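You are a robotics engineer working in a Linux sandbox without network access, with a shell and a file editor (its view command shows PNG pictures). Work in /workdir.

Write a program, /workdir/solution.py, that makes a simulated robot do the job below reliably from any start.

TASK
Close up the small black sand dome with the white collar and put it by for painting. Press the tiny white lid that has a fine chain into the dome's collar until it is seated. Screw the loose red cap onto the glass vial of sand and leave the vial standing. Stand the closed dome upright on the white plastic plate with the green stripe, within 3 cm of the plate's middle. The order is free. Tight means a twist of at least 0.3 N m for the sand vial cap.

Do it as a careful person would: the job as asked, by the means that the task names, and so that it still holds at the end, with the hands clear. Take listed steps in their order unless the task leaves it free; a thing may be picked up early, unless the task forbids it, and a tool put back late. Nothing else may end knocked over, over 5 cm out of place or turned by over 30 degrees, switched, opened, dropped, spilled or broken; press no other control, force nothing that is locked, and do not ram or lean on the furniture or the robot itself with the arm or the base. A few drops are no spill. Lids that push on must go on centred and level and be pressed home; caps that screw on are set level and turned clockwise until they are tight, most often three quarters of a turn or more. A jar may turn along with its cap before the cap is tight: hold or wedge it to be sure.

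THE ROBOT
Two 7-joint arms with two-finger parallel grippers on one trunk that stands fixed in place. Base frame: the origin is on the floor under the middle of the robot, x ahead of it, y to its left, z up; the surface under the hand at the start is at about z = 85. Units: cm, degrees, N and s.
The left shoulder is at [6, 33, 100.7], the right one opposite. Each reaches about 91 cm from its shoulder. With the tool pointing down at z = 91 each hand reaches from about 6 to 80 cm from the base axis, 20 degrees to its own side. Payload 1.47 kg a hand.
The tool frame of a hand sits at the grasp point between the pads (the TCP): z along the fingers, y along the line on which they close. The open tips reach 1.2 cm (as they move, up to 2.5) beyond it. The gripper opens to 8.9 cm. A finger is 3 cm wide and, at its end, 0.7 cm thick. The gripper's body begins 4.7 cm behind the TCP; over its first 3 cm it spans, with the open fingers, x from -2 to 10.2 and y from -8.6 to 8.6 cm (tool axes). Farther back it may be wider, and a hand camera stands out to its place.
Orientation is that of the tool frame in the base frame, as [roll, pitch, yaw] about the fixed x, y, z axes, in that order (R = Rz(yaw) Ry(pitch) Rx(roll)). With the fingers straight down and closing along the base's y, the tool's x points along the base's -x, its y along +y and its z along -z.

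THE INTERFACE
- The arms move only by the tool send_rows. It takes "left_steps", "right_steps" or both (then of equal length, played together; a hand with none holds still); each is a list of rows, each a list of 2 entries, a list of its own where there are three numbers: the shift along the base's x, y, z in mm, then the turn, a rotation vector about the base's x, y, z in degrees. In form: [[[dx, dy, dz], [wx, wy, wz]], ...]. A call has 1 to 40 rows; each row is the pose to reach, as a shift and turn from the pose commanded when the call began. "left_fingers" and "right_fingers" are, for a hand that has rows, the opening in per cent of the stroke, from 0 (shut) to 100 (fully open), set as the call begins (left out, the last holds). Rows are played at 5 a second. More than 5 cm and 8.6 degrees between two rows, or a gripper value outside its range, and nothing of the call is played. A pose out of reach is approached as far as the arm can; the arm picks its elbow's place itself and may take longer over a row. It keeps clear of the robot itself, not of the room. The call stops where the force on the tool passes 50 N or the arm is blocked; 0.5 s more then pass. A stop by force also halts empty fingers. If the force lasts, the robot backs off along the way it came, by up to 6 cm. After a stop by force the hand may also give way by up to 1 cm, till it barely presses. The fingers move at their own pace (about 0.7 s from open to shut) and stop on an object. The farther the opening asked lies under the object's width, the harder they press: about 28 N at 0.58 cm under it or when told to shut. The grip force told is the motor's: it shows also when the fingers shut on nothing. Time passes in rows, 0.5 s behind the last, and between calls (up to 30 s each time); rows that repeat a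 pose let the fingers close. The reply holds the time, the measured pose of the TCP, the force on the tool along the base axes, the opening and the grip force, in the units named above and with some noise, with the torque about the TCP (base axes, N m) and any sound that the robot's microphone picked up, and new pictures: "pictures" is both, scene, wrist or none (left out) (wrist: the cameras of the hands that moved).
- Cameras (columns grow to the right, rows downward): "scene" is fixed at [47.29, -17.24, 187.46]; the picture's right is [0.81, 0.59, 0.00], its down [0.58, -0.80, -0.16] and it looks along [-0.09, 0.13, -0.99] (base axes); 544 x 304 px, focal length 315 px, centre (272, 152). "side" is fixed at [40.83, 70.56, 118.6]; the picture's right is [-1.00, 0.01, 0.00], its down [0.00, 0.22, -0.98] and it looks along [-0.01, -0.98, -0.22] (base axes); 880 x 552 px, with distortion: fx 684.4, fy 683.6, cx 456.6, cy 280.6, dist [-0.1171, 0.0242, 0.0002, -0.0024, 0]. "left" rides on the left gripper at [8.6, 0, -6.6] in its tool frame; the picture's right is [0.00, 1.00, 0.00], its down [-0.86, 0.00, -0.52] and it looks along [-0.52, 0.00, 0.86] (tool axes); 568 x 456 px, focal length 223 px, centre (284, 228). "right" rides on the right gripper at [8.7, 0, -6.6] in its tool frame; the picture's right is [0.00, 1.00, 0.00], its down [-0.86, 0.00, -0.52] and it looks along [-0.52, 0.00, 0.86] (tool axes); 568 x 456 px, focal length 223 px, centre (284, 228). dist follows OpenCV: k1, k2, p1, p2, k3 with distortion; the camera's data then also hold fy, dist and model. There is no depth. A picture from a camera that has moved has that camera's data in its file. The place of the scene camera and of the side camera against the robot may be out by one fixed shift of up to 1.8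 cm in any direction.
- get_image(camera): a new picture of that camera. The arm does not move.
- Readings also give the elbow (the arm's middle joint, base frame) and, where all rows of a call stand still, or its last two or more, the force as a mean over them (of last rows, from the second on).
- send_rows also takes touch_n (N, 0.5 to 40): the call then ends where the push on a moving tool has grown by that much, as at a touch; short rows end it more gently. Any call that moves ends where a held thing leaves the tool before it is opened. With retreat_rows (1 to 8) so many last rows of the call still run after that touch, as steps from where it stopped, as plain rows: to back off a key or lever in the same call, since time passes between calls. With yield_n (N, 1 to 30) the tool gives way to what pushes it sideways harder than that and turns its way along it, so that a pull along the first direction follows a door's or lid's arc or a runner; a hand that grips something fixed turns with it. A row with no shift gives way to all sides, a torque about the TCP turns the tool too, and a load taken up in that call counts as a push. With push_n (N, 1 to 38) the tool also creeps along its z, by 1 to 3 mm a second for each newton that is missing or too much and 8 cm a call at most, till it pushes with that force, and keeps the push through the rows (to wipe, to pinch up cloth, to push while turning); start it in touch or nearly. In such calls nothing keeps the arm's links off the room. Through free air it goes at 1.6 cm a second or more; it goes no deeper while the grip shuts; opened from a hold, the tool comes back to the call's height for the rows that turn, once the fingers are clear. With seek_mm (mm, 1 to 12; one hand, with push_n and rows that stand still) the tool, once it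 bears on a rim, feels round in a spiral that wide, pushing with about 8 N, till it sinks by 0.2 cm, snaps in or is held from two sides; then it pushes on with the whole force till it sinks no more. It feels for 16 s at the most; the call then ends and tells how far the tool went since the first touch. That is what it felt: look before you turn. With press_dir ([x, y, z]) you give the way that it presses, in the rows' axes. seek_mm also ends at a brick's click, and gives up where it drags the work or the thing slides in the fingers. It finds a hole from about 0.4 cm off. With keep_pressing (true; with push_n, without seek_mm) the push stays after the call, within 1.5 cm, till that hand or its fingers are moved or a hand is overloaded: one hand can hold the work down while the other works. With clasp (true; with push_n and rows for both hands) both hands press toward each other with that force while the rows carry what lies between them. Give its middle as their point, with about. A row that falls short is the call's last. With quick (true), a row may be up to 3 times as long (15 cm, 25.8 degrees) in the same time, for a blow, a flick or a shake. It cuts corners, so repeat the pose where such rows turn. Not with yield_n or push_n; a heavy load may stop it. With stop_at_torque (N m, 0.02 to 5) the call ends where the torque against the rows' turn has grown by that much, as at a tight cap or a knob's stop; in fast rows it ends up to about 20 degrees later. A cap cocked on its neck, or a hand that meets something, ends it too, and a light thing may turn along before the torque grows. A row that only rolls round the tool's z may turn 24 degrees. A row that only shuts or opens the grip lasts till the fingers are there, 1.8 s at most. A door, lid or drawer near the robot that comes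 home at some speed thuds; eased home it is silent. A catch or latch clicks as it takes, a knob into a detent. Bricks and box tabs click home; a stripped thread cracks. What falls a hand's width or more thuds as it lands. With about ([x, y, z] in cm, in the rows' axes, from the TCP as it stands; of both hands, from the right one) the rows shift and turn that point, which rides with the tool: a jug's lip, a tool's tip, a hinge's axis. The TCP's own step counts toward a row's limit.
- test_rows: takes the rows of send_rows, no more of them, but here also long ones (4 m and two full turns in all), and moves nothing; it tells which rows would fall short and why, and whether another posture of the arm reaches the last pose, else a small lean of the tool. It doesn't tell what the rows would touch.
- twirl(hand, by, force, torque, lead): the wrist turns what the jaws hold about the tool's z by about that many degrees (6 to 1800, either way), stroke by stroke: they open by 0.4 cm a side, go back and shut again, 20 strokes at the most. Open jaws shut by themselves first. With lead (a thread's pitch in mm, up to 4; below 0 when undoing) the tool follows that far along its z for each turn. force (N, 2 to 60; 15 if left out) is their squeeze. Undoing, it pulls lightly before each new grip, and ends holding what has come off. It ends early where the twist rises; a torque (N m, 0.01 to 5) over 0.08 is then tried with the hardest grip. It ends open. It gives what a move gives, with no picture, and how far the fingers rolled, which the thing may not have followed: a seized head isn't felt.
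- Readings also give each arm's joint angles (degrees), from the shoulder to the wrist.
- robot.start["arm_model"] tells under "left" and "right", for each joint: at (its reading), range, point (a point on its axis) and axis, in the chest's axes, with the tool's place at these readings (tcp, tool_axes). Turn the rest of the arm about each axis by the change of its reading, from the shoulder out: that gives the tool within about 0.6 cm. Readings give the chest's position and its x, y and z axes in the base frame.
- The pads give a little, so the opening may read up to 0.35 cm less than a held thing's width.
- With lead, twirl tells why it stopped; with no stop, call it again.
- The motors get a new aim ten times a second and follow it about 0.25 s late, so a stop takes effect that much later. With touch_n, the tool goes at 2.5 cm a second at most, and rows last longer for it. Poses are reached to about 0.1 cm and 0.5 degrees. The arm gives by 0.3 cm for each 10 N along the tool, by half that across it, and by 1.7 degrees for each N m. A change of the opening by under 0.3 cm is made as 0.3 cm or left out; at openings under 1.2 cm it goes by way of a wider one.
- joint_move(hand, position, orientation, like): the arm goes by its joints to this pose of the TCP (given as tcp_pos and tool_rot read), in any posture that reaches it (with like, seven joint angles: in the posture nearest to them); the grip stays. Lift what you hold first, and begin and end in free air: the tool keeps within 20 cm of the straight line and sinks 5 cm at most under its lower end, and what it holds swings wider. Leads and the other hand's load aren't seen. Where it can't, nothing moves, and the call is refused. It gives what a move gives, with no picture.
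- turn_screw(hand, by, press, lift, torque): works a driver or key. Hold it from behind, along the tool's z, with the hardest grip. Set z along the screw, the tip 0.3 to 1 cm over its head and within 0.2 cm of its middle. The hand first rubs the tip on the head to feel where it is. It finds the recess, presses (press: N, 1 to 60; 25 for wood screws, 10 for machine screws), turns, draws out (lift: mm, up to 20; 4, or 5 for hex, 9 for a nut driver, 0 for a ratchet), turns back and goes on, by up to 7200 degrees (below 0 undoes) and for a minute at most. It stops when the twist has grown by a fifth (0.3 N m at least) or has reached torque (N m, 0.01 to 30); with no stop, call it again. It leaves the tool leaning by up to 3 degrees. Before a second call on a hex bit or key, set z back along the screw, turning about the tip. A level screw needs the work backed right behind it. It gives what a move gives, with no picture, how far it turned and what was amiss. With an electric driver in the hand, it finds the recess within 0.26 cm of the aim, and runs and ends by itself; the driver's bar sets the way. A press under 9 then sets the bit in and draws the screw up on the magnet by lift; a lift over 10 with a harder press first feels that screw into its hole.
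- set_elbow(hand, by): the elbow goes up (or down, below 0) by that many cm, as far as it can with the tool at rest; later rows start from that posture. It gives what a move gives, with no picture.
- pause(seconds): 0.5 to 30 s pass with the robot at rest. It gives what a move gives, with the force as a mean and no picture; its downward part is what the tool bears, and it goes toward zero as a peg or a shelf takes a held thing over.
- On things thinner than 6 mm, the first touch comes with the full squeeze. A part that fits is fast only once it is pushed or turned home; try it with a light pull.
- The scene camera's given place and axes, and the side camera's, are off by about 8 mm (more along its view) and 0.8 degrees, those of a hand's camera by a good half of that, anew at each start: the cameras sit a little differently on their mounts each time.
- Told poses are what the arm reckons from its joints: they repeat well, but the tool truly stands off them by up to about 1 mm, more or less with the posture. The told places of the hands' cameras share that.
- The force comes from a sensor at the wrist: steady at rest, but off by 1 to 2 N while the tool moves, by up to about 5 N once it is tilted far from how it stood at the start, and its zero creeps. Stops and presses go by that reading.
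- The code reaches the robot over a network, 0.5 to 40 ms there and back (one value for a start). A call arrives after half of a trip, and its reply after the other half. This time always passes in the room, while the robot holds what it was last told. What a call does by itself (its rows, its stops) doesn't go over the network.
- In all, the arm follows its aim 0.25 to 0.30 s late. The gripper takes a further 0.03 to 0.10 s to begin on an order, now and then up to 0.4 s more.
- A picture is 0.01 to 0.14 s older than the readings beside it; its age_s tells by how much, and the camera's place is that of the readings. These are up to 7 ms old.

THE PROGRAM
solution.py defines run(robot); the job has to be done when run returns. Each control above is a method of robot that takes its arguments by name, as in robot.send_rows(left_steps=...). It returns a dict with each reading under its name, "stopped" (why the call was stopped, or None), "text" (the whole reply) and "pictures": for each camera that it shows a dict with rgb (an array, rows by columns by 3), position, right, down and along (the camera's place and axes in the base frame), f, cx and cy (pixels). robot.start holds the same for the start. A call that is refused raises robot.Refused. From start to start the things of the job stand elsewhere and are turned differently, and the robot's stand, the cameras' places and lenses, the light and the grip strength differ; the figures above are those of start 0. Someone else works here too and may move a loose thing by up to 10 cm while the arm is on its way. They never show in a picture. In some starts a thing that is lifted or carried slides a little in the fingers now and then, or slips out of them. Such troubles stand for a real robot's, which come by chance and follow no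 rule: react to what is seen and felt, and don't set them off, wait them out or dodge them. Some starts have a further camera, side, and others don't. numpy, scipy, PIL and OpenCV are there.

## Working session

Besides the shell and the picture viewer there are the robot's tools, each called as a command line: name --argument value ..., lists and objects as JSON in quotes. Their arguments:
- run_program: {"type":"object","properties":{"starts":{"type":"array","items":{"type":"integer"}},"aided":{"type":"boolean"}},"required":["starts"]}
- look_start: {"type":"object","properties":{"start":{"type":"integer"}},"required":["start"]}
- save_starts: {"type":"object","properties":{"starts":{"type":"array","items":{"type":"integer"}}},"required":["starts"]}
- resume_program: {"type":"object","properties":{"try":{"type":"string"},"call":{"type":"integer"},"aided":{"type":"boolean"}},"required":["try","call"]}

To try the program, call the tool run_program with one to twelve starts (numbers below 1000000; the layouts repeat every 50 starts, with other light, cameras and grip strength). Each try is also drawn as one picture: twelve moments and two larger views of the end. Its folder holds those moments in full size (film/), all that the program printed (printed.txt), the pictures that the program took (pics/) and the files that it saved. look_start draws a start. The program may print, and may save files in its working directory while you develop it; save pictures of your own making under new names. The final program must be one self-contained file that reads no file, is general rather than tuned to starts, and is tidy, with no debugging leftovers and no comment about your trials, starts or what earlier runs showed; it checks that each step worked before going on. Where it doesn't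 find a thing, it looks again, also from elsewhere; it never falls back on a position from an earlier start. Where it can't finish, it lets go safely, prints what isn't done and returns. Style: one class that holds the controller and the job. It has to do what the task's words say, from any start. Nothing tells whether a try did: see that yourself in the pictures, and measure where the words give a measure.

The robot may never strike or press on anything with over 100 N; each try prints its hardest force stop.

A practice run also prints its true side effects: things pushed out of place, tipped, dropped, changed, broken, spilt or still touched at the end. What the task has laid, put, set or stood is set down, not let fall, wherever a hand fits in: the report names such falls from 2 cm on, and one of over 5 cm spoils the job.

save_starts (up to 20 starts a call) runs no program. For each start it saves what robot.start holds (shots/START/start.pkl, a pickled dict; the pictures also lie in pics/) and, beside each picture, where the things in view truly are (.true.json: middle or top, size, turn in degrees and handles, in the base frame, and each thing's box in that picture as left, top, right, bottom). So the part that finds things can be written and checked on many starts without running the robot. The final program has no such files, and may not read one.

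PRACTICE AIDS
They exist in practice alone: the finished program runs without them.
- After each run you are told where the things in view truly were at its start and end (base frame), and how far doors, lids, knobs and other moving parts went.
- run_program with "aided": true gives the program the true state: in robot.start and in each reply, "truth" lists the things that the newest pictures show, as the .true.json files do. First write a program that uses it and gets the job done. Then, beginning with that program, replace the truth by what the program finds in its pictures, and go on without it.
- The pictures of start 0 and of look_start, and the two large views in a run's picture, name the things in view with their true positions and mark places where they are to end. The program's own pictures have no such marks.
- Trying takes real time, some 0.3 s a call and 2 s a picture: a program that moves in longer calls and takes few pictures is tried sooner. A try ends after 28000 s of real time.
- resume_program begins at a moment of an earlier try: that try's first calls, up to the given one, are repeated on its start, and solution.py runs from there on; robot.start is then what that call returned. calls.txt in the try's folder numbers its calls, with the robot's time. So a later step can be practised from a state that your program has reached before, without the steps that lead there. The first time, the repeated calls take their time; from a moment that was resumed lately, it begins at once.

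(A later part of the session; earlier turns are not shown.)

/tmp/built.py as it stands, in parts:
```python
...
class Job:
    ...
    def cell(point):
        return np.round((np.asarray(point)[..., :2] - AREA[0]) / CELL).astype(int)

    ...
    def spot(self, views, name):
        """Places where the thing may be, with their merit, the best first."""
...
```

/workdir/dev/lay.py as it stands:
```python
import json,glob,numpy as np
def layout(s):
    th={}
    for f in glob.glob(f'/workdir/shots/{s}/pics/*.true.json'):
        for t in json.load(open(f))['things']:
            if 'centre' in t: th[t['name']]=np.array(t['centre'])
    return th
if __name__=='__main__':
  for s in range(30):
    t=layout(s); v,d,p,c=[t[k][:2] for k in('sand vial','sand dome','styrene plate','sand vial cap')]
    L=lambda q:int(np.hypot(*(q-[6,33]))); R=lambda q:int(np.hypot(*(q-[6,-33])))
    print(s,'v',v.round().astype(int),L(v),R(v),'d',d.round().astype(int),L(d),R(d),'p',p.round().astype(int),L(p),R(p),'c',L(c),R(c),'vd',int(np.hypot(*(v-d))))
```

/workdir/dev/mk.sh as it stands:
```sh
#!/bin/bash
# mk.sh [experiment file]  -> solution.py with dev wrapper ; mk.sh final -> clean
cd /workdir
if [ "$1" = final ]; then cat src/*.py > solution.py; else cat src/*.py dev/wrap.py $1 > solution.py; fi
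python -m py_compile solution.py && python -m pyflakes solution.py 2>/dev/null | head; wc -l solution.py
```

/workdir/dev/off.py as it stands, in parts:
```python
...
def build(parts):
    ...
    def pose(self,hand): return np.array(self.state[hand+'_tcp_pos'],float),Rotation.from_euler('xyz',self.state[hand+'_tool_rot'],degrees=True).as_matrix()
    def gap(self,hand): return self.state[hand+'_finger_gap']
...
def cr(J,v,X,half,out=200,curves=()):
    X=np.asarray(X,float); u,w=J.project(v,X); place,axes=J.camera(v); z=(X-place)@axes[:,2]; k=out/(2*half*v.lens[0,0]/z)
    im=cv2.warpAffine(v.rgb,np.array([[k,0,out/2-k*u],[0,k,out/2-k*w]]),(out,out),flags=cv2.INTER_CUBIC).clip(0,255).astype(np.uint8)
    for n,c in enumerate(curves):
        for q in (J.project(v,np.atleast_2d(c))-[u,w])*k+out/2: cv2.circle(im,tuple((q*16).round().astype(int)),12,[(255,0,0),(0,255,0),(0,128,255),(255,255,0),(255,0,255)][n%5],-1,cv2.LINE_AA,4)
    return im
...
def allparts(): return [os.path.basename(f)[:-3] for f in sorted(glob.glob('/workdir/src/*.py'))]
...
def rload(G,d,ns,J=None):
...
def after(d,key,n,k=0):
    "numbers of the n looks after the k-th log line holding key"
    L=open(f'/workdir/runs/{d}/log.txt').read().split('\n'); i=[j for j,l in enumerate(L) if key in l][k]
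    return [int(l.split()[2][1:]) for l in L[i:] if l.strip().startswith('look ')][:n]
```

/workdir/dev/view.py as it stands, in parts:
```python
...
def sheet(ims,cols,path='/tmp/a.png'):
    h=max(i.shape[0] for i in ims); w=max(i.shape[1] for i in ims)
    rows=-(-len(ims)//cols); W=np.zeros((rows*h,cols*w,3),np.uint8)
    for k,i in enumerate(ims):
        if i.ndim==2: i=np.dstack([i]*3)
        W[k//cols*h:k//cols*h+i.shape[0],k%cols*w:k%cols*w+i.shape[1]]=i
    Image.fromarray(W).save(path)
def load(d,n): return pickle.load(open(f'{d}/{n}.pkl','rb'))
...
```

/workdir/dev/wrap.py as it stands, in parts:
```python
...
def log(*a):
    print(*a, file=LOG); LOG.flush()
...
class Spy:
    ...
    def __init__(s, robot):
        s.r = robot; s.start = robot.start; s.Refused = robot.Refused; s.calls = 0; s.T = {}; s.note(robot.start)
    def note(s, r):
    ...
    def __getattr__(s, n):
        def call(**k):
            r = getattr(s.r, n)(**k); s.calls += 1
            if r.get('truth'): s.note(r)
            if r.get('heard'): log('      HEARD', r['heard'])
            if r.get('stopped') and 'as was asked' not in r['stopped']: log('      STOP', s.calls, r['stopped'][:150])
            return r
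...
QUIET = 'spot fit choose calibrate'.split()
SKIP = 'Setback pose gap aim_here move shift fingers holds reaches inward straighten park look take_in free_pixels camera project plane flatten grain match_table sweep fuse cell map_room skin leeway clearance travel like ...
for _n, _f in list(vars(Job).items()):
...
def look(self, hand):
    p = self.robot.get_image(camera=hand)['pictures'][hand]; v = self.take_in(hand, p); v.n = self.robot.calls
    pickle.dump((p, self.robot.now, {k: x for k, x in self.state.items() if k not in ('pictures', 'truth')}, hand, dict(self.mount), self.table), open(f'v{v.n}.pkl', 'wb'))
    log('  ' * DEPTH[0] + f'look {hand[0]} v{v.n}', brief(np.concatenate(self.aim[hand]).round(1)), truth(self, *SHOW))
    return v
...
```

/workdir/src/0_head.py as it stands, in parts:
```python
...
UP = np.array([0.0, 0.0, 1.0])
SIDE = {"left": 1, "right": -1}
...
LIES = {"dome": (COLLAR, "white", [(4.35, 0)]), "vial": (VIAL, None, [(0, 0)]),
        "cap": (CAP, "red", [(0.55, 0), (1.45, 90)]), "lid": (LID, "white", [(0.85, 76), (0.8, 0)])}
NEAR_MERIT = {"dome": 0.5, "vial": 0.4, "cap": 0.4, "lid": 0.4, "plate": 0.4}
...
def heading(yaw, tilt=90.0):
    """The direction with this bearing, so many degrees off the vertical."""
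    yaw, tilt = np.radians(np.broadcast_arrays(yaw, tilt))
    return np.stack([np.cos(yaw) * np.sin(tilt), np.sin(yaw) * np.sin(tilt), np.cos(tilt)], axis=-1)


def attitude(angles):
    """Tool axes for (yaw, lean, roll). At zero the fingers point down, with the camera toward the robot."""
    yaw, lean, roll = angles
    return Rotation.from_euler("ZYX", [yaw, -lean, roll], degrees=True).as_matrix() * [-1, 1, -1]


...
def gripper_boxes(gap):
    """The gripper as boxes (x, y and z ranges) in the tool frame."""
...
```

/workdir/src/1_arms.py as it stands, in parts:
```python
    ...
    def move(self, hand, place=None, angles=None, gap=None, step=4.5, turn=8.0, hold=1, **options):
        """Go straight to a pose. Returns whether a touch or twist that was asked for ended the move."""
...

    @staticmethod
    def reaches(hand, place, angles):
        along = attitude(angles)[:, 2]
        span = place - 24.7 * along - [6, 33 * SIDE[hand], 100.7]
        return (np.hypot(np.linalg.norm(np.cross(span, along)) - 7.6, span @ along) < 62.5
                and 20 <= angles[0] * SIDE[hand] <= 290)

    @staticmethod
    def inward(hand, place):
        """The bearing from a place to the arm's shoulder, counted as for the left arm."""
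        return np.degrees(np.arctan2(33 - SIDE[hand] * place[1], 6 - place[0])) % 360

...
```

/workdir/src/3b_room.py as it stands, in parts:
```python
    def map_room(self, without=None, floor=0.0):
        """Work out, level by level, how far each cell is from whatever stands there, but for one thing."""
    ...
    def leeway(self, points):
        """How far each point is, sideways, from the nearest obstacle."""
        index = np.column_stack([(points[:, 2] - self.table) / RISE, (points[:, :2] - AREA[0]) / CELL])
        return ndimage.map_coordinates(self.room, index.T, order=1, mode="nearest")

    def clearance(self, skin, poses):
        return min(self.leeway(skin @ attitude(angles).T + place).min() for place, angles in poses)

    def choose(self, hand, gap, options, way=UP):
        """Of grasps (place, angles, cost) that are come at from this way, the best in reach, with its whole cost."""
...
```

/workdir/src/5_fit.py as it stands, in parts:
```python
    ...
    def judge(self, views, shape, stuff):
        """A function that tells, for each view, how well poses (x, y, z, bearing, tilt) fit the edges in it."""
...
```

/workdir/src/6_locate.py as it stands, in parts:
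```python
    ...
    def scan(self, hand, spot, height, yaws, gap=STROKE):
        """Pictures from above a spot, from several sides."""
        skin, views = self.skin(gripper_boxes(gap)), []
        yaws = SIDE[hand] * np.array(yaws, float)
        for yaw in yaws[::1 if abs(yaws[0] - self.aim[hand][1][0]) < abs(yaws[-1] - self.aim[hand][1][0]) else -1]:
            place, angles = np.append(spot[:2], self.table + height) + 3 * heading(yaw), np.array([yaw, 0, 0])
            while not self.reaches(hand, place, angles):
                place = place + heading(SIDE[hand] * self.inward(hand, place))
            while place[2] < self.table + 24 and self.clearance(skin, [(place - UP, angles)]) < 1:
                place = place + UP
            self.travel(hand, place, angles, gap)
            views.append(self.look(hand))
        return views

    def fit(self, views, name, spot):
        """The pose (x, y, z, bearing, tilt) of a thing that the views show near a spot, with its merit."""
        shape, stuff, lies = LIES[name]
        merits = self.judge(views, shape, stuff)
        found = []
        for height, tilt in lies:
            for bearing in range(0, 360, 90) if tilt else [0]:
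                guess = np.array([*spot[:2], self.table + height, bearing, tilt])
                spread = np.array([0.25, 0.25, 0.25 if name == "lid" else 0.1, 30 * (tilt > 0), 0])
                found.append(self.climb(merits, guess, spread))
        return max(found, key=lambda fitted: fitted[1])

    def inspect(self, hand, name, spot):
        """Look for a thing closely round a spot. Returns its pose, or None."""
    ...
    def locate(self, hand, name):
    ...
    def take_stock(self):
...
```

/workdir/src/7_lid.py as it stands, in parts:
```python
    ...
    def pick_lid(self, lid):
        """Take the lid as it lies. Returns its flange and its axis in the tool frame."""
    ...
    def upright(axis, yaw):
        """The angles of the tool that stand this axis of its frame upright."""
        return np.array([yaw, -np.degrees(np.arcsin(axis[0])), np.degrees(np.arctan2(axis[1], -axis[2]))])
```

```bash
cd /workdir; cat > dev/ed.py <<'E'
def sub(f,a,b):
    f='/workdir/'+f; s=open(f).read(); assert s.count(a)==1,(f,s.count(a),a); open(f,'w').write(s.replace(a,b))
def rep(f,name,new):
    "replace the method `name` (with decorator) by new text"
    import re
    f='/workdir/'+f; s=open(f).read()
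    m=re.search(r'(    @staticmethod\n)?    def '+name+r'\(.*?(?=^    (def |@|# ----)|\Z)',s,re.S|re.M); assert m,name
    open(f,'w').write(s[:m.start()]+(new.strip('\n')+'\n\n' if new else '')+s[m.end():])
E
cd dev; python - <<'E'
from ed import *
rep('src/6_locate.py','fit','''
    def fit(self, views, name, spot):
        """The pose (x, y, z, bearing, tilt) of a thing that the views show near a spot, with its merit."""
        shape, stuff, lies = LIES[name]
        merits, found = self.judge(views, shape, stuff), []
        row, column = self.cell(spot)
        base = self.table + (np.median(self.relief[row - 1:row + 2, column - 1:column + 2]) if name == "lid" else 0)
        for height, tilt in lies:
            for bearing in range(0, 360, 90) if tilt else [0]:
                guess = np.array([*spot[:2], base + height, bearing, tilt])
                found.append(self.climb(merits, guess, np.array([0.22, 0.22, 0.1, 30 * (tilt > 0), 0]), [0, 0, 0.25, 0, 0]))
        return max(found, key=lambda fitted: fitted[1])
''')
sub('src/0_head.py','[(0.85, 76), (0.8, 0)]','[(-0.55, 76), (-0.3, 0)]')
rep('src/5_fit.py','climb','''
    def climb(self, merits, guess, spread, leash=0):
        """The best pose near a guess, by random search, with its merit. The leash is the cost of straying."""
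        kept, merit = np.empty((0, len(guess))), np.empty(0)
        for k in range(22):
            seeds = kept[self.random.integers(len(kept), size=80)] if k else np.tile(guess, (240, 1))
            tries = seeds + self.random.normal(size=seeds.shape) * spread * 0.84 ** k
            kept = np.vstack([kept, tries])
            merit = np.append(merit, merits(tries).mean(0) - ((tries - guess) ** 2 * leash).sum(1))
            best = np.argsort(-merit)[:12]
            kept, merit = kept[best], merit[best]
        return kept.mean(0), merit[0]
''')
rep('src/3b_room.py','travel','''
    def route(self, hand, start, goal):
        """Poses (place and angles in one) from start to goal, drawn in toward the shoulder to stay in reach."""
        count = int(max(np.linalg.norm(goal[:3] - start[:3]) / 3, np.linalg.norm(goal[3:] - start[3:]) / 16)) + 2
        middle = (start + goal) / 2
        for _ in range(8):
            way = np.vstack([np.linspace(start, middle, count), np.linspace(middle, goal, count)])
            if all(self.spare_reach(hand, pose[:3], pose[3:]) > -0.5 for pose in way):
                break
            middle[:3] += 2 * heading(SIDE[hand] * self.inward(hand, middle))
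        return way, middle

    def travel(self, hand, place, angles, gap=None, step=4.5):
        """Go to a pose in free air: up, across and down, no higher than the things on the way demand."""
        skin = self.skin(gripper_boxes(max(self.gap(hand), gap or 0)))
        if self.load[hand] is not None:
            skin = np.vstack([skin, self.load[hand]])
        start, goal = np.concatenate(self.aim[hand]), np.concatenate([place, angles])
        for z in np.arange(min(start[2], goal[2], self.table + 28), self.table + 29):
            ends = [np.concatenate([end[:2], [max(end[2], z)], end[3:]]) for end in (start, goal)]
            way, middle = self.route(hand, *ends)
            room = [self.clearance(skin, pose[:3] - UP, pose[3:]) for pose in way]
            if min(room) > min(1.5, room[0] - 0.1, room[-1] - 0.1) > 0:
                break
        if ends[0][2] > start[2]:
            self.move(hand, ends[0][:3], step=step, hold=0)
        if not np.allclose(middle, np.mean(ends, axis=0)):
            self.move(hand, middle[:3], middle[3:], step=step, hold=0)
        self.move(hand, ends[1][:3], angles, gap, step=step)
        if abs(self.state[hand + "_joint angles"][2]) > 40:
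            self.state = self.robot.set_elbow(hand=hand, by=25)
        if ends[1][2] > goal[2]:
            self.move(hand, place, step=step)
''')
rep('src/3b_room.py','clearance','''
    def clearance(self, skin, place, angles):
        return self.leeway(skin @ attitude(angles).T + place).min()
''')
sub('src/6_locate.py','self.clearance(skin, [(place - UP, angles)])','self.clearance(skin, place - UP, angles)')
rep('src/1_arms.py','reaches','''
    @staticmethod
    def spare_reach(hand, place, angles):
        along = attitude(angles)[:, 2]
        span = place - 24.7 * along - [6, 33 * SIDE[hand], 100.7]
        return 62.5 - np.hypot(np.linalg.norm(np.cross(span, along)) - 7.6, span @ along)

    def reaches(self, hand, place, angles):
        return self.spare_reach(hand, place, angles) > 0 and 20 <= angles[0] * SIDE[hand] <= 290
''')
sub('dev/wrap.py',"'Setback pose","'Setback spare_reach route lid_grasps pose")
sub('dev/wrap.py',"            if r.get('heard')","            if n in ('set_elbow', 'joint_move'): log('      ', n, np.round(s.q).astype(int), np.round(r[k['hand'] + '_joint angles']).astype(int), r[k['hand'] + '_elbow'], r['clock'] - s.t)\n            if 'clock' in r and n == 'send_rows': s.t = r['clock']; s.q = r[('left' if 'left_steps' in k else 'right') + '_joint angles']\n            if r.get('heard')")
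sub('dev/wrap.py',"s.calls = 0;","s.calls = 0; s.q = [0]; s.t = 0;")
E
cat >> ../src/7_lid.py <<'E'
    def post_watcher(self, collar):
        """Bring the right camera to look at the collar from the side. Returns the bearing that it looks from."""
        options = []
        for bearing, slope in itertools.product(range(-110, -49, 10), (60, 52, 44)):
            angles = np.array([bearing - 90, 0, slope - 5])
            place = collar[:3] + UP + 13 * heading(bearing, slope) - attitude(angles) @ [8.6, 0, -6.6]
            options.append((place, angles, (60 - slope) / 4 + abs(bearing + 80) / 30))
        place, angles, _ = self.choose("right", 0, options)
        self.travel("right", place, angles, 0)
        return angles[0] + 90

E
cat > /tmp/x.py <<'E'
SHOW=('lid','toggle')
def main(J):
    global VERBOSE
    J.take_stock()
    dome=J.locate('left','dome')
    lid=J.locate('left','lid')
    flange,axis=J.pick_lid(lid)
    VERBOSE=True
    J.load['left']=np.array([flange-axis*k for k in (0,1,2,3.3)])
    J.map_room('lid')
    b=J.post_watcher(dome); J.look('right')
    a=J.upright(axis,b+320)
    def to(off,z,**k): J.move('left',dome[:3]+UP*(3.2+z)+off-attitude(a)@flange,**k)
    J.travel('left',dome[:3]+UP*(3.2+2.5)-attitude(a)@flange,a,step=2)
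    for k in range(2):
        J.move('left',hold=15); J.look('left'); J.look('right')
    u=heading(b+90)
    to(u*1.8,1.5,step=.5); to(u*1.8,.6,step=.5); J.look('left'); J.look('right')
    to(u*1.8,-.3,step=.2); to(u*1.8,-.9,step=.2); J.look('left'); J.look('right')
    to(u*1.4,1.3,step=.6); J.look('left'); J.look('right')
    J.move('left',hold=15); J.look('left'); J.look('right')
E
./mk.sh /tmp/x.py; grep -n "attitude(angles)" ../src/0_head.py; python - <<'E'
from off import *
G=build(['0_head']); print(G['attitude']((-180,0,55)))
E
```

```text
776 solution.py
44:def attitude(angles):
[[ 1.    0.    0.  ]
 [ 0.   -0.57 -0.82]
 [ 0.    0.82 -0.57]]
```

```bash
cd /workdir/dev; sed -i 's/angles = np.array(\[bearing - 90, 0, slope - 5\])/angles = np.array([bearing - 90, 0, 5 - slope])/' ../src/7_lid.py; ./mk.sh /tmp/x.py
```

```text
776 solution.py
```

run_program --starts '[0,3,5]' --aided true

```text
start 0: the program ran to its end; ended at 115 s after 53 calls; force stops 0; side effects: none; picture: runs/030_start0/film.png
truly, at the start (base frame, cm): sand dome middle [36.9, 5.0, 87.2], turned -89.0 degrees; sand vial middle [33.6, -18.5, 88.3], turned 174.0 degrees; styrene plate middle [45.9, -35.5, 85.2], turned 99.0 degrees; sand vial cap middle [51.0, -23.0, 85.5], turned -90.0 degrees; brass wire offcut middle [56.0, -3.5, 85.2], turned -88.0 degrees; fine paint brush middle [59.9, -27.3, 85.3], turned 82.0 degrees; pin vice middle [56.7, -15.3, 85.4], turned 84.0 degrees; soft dusting brush middle [64.5, -29.0, 85.5], turned 96.0 degrees; sanding block middle [61.0, -45.0, 86.5], turned -82.0 degrees; engine black jar lid middle [70.0, -18.0, 88.8], turned -90.0 degrees; ruled memo pad middle [64.7, 13.5, 85.2], turned -128.0 degrees
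truly, at the end (base frame, cm): sand dome middle [36.9, 5.0, 87.2], turned -89.0 degrees; sand vial middle [33.6, -18.5, 88.3], turned 174.0 degrees; styrene plate middle [45.9, -35.5, 85.2], turned 99.0 degrees; glue cap middle [72.2, 18.7, 92.0], turned -78.0 degrees; chained dome lid middle [67.9, 16.9, 86.1], turned 67.0 degrees; glue bottle middle [72.2, 18.7, 89.1], turned -78.0 degrees; lid chain toggle middle [68.9, 15.6, 85.6], turned to 41.1 degrees (shut 0.0, open 110.0); small parts bag middle [67.4, 21.4, 85.2]; steam dome middle [69.4, 10.6, 89.4], turned -124.0 degrees; cement brush cap middle [75.6, 13.7, 88.3], turned -94.0 degrees; ruled memo pad middle [64.7, 13.5, 85.2], turned -128.0 degrees; red marking pen middle [63.7, 22.6, 85.3], turned 136.0 degrees; cement bottle middle [75.6, 13.7, 86.9], turned -94.0 degrees; talc pot middle [78.8, 21.6, 91.8], turned -75.0 degrees; talc pot cap middle [78.8, 21.6, 93.6], turned -75.0 degrees; resin bell casting middle [77.8, 16.1, 85.8], turned -90.0 degrees
truly, parts that move: lid chain toggle turns from 0 (shut) to 110 (open) degrees: -9.2 at the start, -10.7 to 41.1 on the way, 41.1 at the end; parts box lid turns from 0 (shut) to 105 (open) degrees: -0 at the start, -0 to -0 on the way, -0 at the end; smokebox door turns from 0 (shut) to 100 (open) degrees: 0 at the start, 0 to 0 on the way, 0 at the end; locomotive bell turns from 0 (shut) to 50 (open) degrees: 0 at the start, 0 to 0 on the way, 0 at the end; leading wheels turns from 0 (shut) to 360 (open) degrees: -0 at the start, -0 to -0 on the way, -0 at the end
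ptions)
           ~~~~~~~~~^^^^^^^^^^^^^^^^^^^^^^^^^^^^^^^^^^^^^^^^^
  File "solution.py", line 742, in move
    try: r = _move(self, hand, *a, **k); return r
             ~~~~~^^^^^^^^^^^^^^^^^^^^^
  File "solution.py", line 123, in move
    raise self.Setback(stopped)
<run_path>.Job.Setback: stopped in row 11 (left hand): the held thing left the tool; the commanded pose is now the measured one

start 3: the program ran to its end; ended at 154 s after 86 calls; force stops 0; side effects: sand dome/cap is still touched; picture: runs/030_start3/film.png
truly, at the start (base frame, cm): sand dome middle [52.6, 8.5, 87.2], turned 170.0 degrees; sand vial middle [38.4, 4.2, 88.3], turned 139.0 degrees; styrene plate middle [40.7, -6.3, 85.2], turned 110.0 degrees; brass wire offcut middle [61.0, 6.5, 85.2], turned -88.0 degrees; sand vial cap middle [56.0, -13.0, 85.5], turned -90.0 degrees; pin vice middle [61.7, -5.3, 85.4], turned 84.0 degrees; ruled memo pad middle [69.7, 23.5, 85.2], turned -128.0 degrees; fine paint brush middle [65.0, -17.3, 85.3], turned 82.0 degrees; steam dome middle [74.4, 20.6, 89.4], turned -124.0 degrees
truly, at the end (base frame, cm): sand dome middle [52.6, 8.5, 87.2], turned 170.0 degrees; sand vial middle [38.4, 4.2, 88.3], turned 139.0 degrees; styrene plate middle [40.7, -6.3, 85.2], turned 110.0 degrees; chained dome lid middle [54.0, 8.9, 93.6], turned -149.0 degrees; first lid chain link middle [53.8, 8.7, 92.7], turned to -43.4 degrees (shut 0.0, open 110.0); second lid chain link middle [53.8, 8.7, 92.4], turned to -0.0 degrees (shut 0.0, open 110.0); lid chain toggle middle [53.8, 8.7, 90.6], turned to 8.2 degrees (shut 0.0, open 110.0); brass wire offcut middle [61.0, 6.5, 85.2], turned -88.0 degrees; sand vial cap middle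 [56.0, -13.0, 85.5], turned -90.0 degrees; pin vice middle [61.7, -5.3, 85.4], turned 84.0 degrees; ruled memo pad middle [69.7, 23.5, 85.2], turned -128.0 degrees; steam dome middle [74.4, 20.6, 89.4], turned -124.0 degrees; engine black jar lid middle [75.0, -8.0, 88.8], turned -90.0 degrees; engine black paint jar middle [75.0, -8.0, 87.0], turned -90.0 degrees; red marking pen middle [68.7, 32.6, 85.3], turned 136.0 degrees; fine paint brush middle [65.0, -17.3, 85.3], turned 82.0 degrees
truly, parts that move: lid chain toggle turns from 0 (shut) to 110 (open) degrees: -9.2 at the start, -10 to 31.6 on the way, 8.2 at the end; locomotive bell turns from 0 (shut) to 50 (open) degrees: 0 at the start, 0 to 0 on the way, 0 at the end; smokebox door turns from 0 (shut) to 100 (open) degrees: 0 at the start, 0 to 0 on the way, 0 at the end; parts box lid turns from 0 (shut) to 105 (open) degrees: -0 at the start, -0 to -0 on the way, -0 at the end; first lid chain link turns from 0 (shut) to 110 (open) degrees: -43.4 at the start, -44.8 to -36.9 on the way, -43.4 at the end; second lid chain link turns from 0 (shut) to 110 (open) degrees: 0 at the start, -0.3 to 1 on the way, -0 at the end

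start 5: the program ran to its end; ended at 125 s after 58 calls; force stops 0; side effects: sand dome/cap is still touched; picture: runs/030_start5/film.png
truly, at the start (base frame, cm): sand dome middle [57.2, -5.8, 87.2], turned 63.0 degrees; sand vial middle [51.2, -13.2, 88.3], turned -29.0 degrees; styrene plate middle [44.3, -27.5, 85.2], turned -175.0 degrees; sand vial cap middle [56.0, -23.0, 85.5], turned -90.0 degrees; pin vice middle [61.7, -15.3, 85.4], turned 84.0 degrees; fine paint brush middle [64.9, -27.4, 85.3], turned 82.0 degrees
truly, at the end (base frame, cm): sand dome middle [57.2, -5.8, 87.2], turned 63.0 degrees; sand vial middle [51.2, -13.2, 88.3], turned -29.0 degrees; styrene plate middle [44.3, -27.5, 85.2], turned -175.0 degrees; chained dome lid middle [55.2, 0.1, 100.3], turned -177.0 degrees; lid chain toggle middle [55.4, -0.5, 97.3], turned to 10.9 degrees (shut 0.0, open 110.0); sand vial cap middle [56.0, -23.0, 85.5], turned -90.0 degrees; pin vice middle [61.7, -15.3, 85.4], turned 84.0 degrees; brass wire offcut middle [61.0, -3.5, 85.2], turned -88.0 degrees; steam dome middle [74.4, 10.6, 89.4], turned -124.0 degrees; fine paint brush middle [64.9, -27.4, 85.3], turned 82.0 degrees; ruled memo pad middle [69.7, 13.5, 85.2], turned -128.0 degrees; engine black jar lid middle [75.0, -18.0, 88.8], turned -90.0 degrees; engine black paint jar middle [75.0, -18.0, 87.0], turned -90.0 degrees; soft dusting brush middle [69.5, -29.0, 85.5], turned 96.0 degrees; glue cap middle [77.2, 18.7, 92.0], turned -78.0 degrees; cement brush cap middle [80.6, 13.7, 88.3], turned -94.0 degrees
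truly, parts that move: lid chain toggle turns from 0 (shut) to 110 (open) degrees: -9.2 at the start, -9.2 to 10.9 on the way, 10.9 at the end; smokebox door turns from 0 (shut) to 100 (open) degrees: 0 at the start, 0 to 0 on the way, 0 at the end; leading wheels turns from 0 (shut) to 360 (open) degrees: -0 at the start, -0 to -0 on the way, -0 at the end; parts box lid turns from 0 (shut) to 105 (open) degrees: -0 at the start, -0 to -0 on the way, -0 at the end
3, in travel
    self.move(hand, ends[1][:3], angles, gap, step=step)
    ~~~~~~~~~^^^^^^^^^^^^^^^^^^^^^^^^^^^^^^^^^^^^^^^^^^^
  File "solution.py", line 742, in move
    try: r = _move(self, hand, *a, **k); return r
             ~~~~~^^^^^^^^^^^^^^^^^^^^^
  File "solution.py", line 129, in move
    raise self.Setback(f"the {hand} hand fell short")
<run_path>.Job.Setback: the left hand fell short
```

```bash
cd /workdir/runs; for s in 0 3 5; do echo == $s; grep -h "elbow\|joint_move" 030_start$s/log.txt | head -20; done; sed -n '/>pick_lid/,/Traceback/p' 030_start0/log.txt | cut -c1-150; sed -n '/>pick_lid/,/Traceback/p' 030_start5/log.txt | cut -c1-150 | tail -12; sed -n '/<pick_lid/,$p' 030_start3/log.txt | cut -c1-150 | head -12
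cd ../dev; cat > t.py <<'E'
from off import *
G=build(allparts())
ims=[]
d='030_start3'; ns=after(d,'>post_watcher',13); J,V=rload(G,d,ns); c=J.places['dome'][:3]+[0,0,1.5]
ims=[cr(J,v,c,3.6,260) for v in V[3:] if v.hand=='left']+[cr(J,v,c,3.6,260) for v in V[3:] if v.hand=='right']
ims=ims+[cv2.resize(V[k].rgb.astype(np.uint8),(260,210)) for k in (3,4)]
d='030_start0'; J,V=rload(G,d,after(d,'>pick_lid',4)); ims+=[cr(J,v,J.places['lid'][:3],2,260) for v in V[1:]]
sheet(ims,5)
E
python t.py
```

```text
== 0
       joint_move [ 38 -48 -28 122 -21 102 -76] [ -13  -39   -1  124   -1   95 -104] [-7.81, -29.9, 126.91] 1.6999999999999997
       joint_move [ 41 -50 -30 122 -23 103 -74] [ -13  -38   -1  123   -1   95 -104] [-7.77, 29.81, 126.88] 1.8999999999999986
       set_elbow [-18 -23  58 128  21  67  59] [  7 -14  36 128   9  64  68] [2.48, 30.27, 130.12] 1.2000000000000028
       set_elbow [-14  40  42  69 -26  80 -49] [  5  34  11  70  -6  77 -59] [26.51, 30.1, 122.0] 1.2999999999999972
== 3
       set_elbow [  64  -19  -43  110  -13   84 -146] [  52  -16  -33  111   -9   83 -149] [5.71, 38.0, 130.0] 1.0999999999999996
       set_elbow [  22   32  -42   61   42  107 -120] [  16   30  -30   61   36  105 -118] [24.49, 30.6, 123.91] 1.0999999999999996
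       joint_move [ 49 -53 -32 121 -26 106 -69] [ -13  -38   -1  123   -1   95 -104] [-7.71, 29.89, 126.97] 1.8999999999999986
       set_elbow [  22   33  -44   60   44  109 -120] [  17   31  -34   61   38  106 -118] [24.72, -30.28, 123.7] 1.0
       joint_move [ 51 -54 -33 121 -27 106 -68] [ -13  -38   -1  123   -1   95 -104] [-7.71, -29.8, 127.0] 2.0
       set_elbow [ -41   50   46   73   31   67 -100] [ -32   45   30   72   44   72 -105] [27.71, 43.5, 118.2] 1.1000000000000085
== 5
       joint_move [ 50 -54 -32 121 -27 106 -69] [ -13  -38   -1  123   -1   95 -104] [-7.7, 29.91, 126.9] 2.0
       set_elbow [  25   34  -50   60   47  110 -122] [   2   27   -8   62   27  101 -113] [24.09, -33.1, 124.41] 1.4000000000000057
>pick_lid([68.48 16.53 86.18 88.25 76.  ]) #41 t=91
  <choose(left,2.00,lid_grasps) = ([68.14 17.88 88.  ],[104. -62.   0.],26.91) (0.0s)
  look l v45 [ 68.1  17.9  92.  104.  -62.    0. ] [lid [68.6, 16.3, 86.0] tilt=76] [toggle [66.9, 15.4, 85.6] axis=[0.19, 0.98, 0.06]]
  mv l #46 [68.14, 17.9, 88.37] [104. -62.   0.] F [1.8, 0.5, 2.6] Tz -0.25 g 1.96 0.2  
  look l v47 [ 68.1  17.9  88.4 104.  -62.    0. ] [lid [68.6, 16.3, 86.0] tilt=76] [toggle [66.9, 15.4, 85.6] axis=[0.19, 0.98, 0.06]]
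  mv l #48 [68.17, 17.9, 87.91] [104. -62.   1.] F [1.7, 0.4, 3.0] Tz -0.25 g 1.96 0.1 stop 
  look l v50 [ 68.2  17.9  87.9 104.4 -61.8   0.6] [lid [68.6, 16.3, 86.0] tilt=75] [toggle [66.9, 15.4, 85.6] axis=[0.2, 0.98, 0.08]]
  look l v52 [ 68.2  17.9  87.9 104.4 -61.8   0.6] [lid [68.5, 16.3, 86.1] tilt=75] [toggle [66.8, 15.4, 85.6] axis=[0.3, 0.85, 0.44]]
      STOP 53 stopped in row 11 (left hand): the held thing left the tool; the commanded pose is now the measured one
  !pick_lid Setback('stopped in row 11 (left hand): the held thing left the tool; the commanded pose is now the measured one') #53
Traceback (most recent call last):
<pick_lid = ([-0.93  0.    2.1 ],[-0.22 -0.29 -0.93]) (0.3s)
>post_watcher([57.18 -5.85 89.34  0.    0.  ]) #52 t=112
  <choose(right,0,(([47.1  -8.41 93.06],[-200    0  -55],1.00),([47.25 -8.   93.85],[-200    0  -47],3.00),([47.43 -7.49 94.57],[-200    0  -39],5.00)
  mv r #53 [48.58, -11.7, 110.04] [-180.    0.  -55.] F [-0.6, 0.2, -0.4] Tz -0.08 g 0.0 22.2  [ 23 -10 -18 120  55  73 -14]
  mv r #54 [48.58, -11.68, 93.04] [-180.    0.  -55.] F [-0.5, 0.2, -0.4] Tz -0.04 g 0.0 22.2  [ 23   4 -17 131  68  64 -38]
<post_watcher = -90 (0.2s)
look r v55 [  48.6  -11.7   93.1 -180.     0.   -55. ] [lid [73.5, 16.3, 90.6] tilt=74]
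mv l #56 [73.21, 17.72, 102.32] [104. -62.   0.] F [1.8, 2.2, 2.5] Tz -0.26 g 1.41 17.1  [-30  39  40  81  43  57 -98]
mv l #57 [51.2, 12.82, 102.39] [167. -25.  -9.] F [0.9, 1.4, -0.2] Tz -0.04 g 1.41 16.5  [-38 -25  60 128  12  43   6]
mv l #58 [56.27, 0.14, 102.37] [211.   2. -15.] F [-0.5, -0.3, -1.6] Tz -0.02 g 1.41 16.5  [-134  -57  133   26   32  118   55]
Traceback (most recent call last):
<pick_lid = ([-0.96 -0.    2.03],[-0.23 -0.18 -0.96]) (0.3s)
>post_watcher([52.57  8.59 89.37  0.    0.  ]) #59 t=121
  <choose(right,0,(([42.48  6.04 93.09],[-200    0  -55],1.00),([42.63  6.45 93.88],[-200    0  -47],3.00),([42.82  6.95 94.6 ],[-200    0  -39],5.00)
  mv r #60 [45.14, 1.38, 104.12] [-170.    0.  -55.] F [0.2, -0.3, -0.2] Tz 0.0 g 0.0 19.3  [ -4  -2  26 120  63  65 -19]
  mv r #61 [45.11, 1.3, 93.03] [-170.    0.  -55.] F [0.3, -0.4, -0.1] Tz 0.04 g 0.0 20.1  [ -2   9  27 126  68  54 -33]
<post_watcher = -80 (0.3s)
look r v62 [  45.1    1.3   93.1 -170.     0.   -55. ] [lid [73.5, 26.4, 90.6] tilt=75] [toggle [73.5, 25.5, 88.1] axis=[-0.87, 0.38, -0.3]]
mv l #63 [73.25, 27.91, 102.43] [101. -62.  -0.] F [0.5, -2.6, 0.8] Tz 0.0 g 1.41 18.3  [ -32   44   31   70   43   74 -102]
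mv l #65 [53.58, 9.67, 102.43] [240.  13. -11.] F [0.2, -0.3, 0.4] Tz -0.01 g 1.41 18.5  [ 7 22 18 78  6 92 83]
mv l #66 [53.59, 9.71, 96.78] [240.  13. -11.] F [0.2, 0.0, 0.1] Tz 0.01 g 1.41 18.0  [ 7 23 17 87  6 83 82]
mv l #67 [53.59, 9.69, 96.81] [240.  13. -11.] F [0.3, 0.0, 0.2] Tz 0.0 g 1.41 18.3  [ 7 23 17 87  6 83 82]
look l v68 [ 53.6   9.6  96.8 240.   13.4 -10.6] [lid [52.6, 8.7, 94.8] tilt=9] [toggle [52.4, 8.5, 91.8] axis=[0.31, -0.94, -0.17]]
```

View /tmp/a.png

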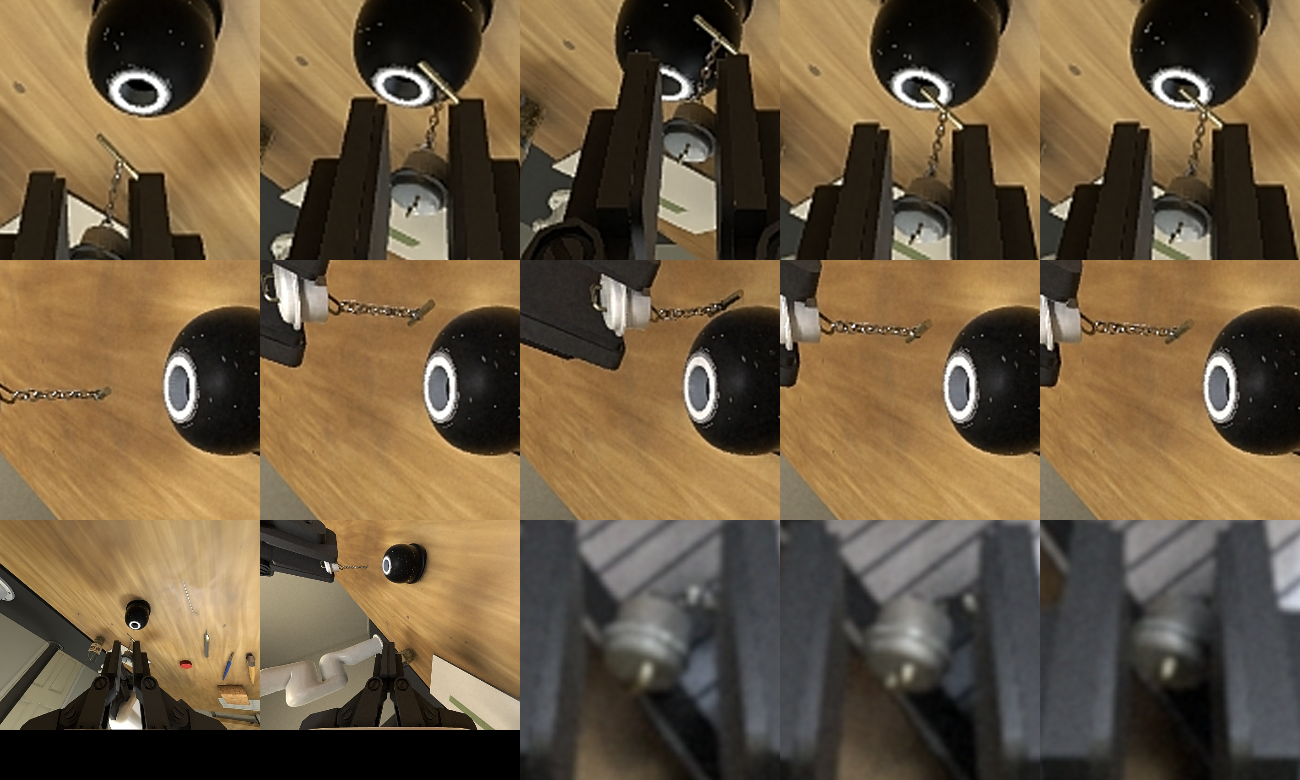

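```bash
cd /workdir/dev; grep -A3 "v50\|v52" ../runs/030_start0/log.txt | cut -c1-120 | head -3; cat > t.py <<'E'
from off import *
from lay import layout
G=build(allparts()); Job=G['Job']; att=G['attitude']
for s in (5,27,22,1,29,26):
    d=layout(s)['sand dome']; o=[]
    for y in range(20,291,30):
        a=np.array([y,13,-17.]); P=np.r_[d[:2],89.4+5.7]-att(a)@[-.95,0,2.07]; o.append(Job.spare_reach('left',P,a))
    print(s,d,np.round(o,1))
print(list(range(20,291,30)))
E
python t.py
```

```text
  look l v50 [ 68.2  17.9  87.9 104.4 -61.8   0.6] [lid [68.6, 16.3, 86.0] tilt=75] [toggle [66.9, 15.4, 85.6] axis=[0.2
  look l v52 [ 68.2  17.9  87.9 104.4 -61.8   0.6] [lid [68.5, 16.3, 86.1] tilt=75] [toggle [66.8, 15.4, 85.6] axis=[0.3
      STOP 53 stopped in row 11 (left hand): the held thing left the tool; the commanded pose is now the measured one
5 [57.2 -5.8 87.2] [12.8 10.5  6.   0.5 -4.4 -7.6 -8.3 -6.4 -2.2  3.2]
27 [ 51.5 -11.8  87.2] [12.8  9.9  5.  -0.4 -5.  -7.7 -7.7 -5.2 -0.6  4.9]
22 [ 45.  -11.7  87.2] [16.8 13.5  8.4  3.  -1.3 -3.6 -3.2 -0.4  4.4  9.9]
1 [55.9 11.8 87.2] [22.1 21.2 17.6 12.3  7.1  3.   1.1  1.8  4.9  9.8]
29 [56.2 11.1 87.2] [21.6 20.7 17.  11.7  6.5  2.5  0.6  1.3  4.5  9.4]
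26 [34.3 -0.4 87.2] [30.7 27.2 22.2 17.  12.9 10.8 11.2 13.9 18.5 23.9]
[20, 50, 80, 110, 140, 170, 200, 230, 260, 290]
```

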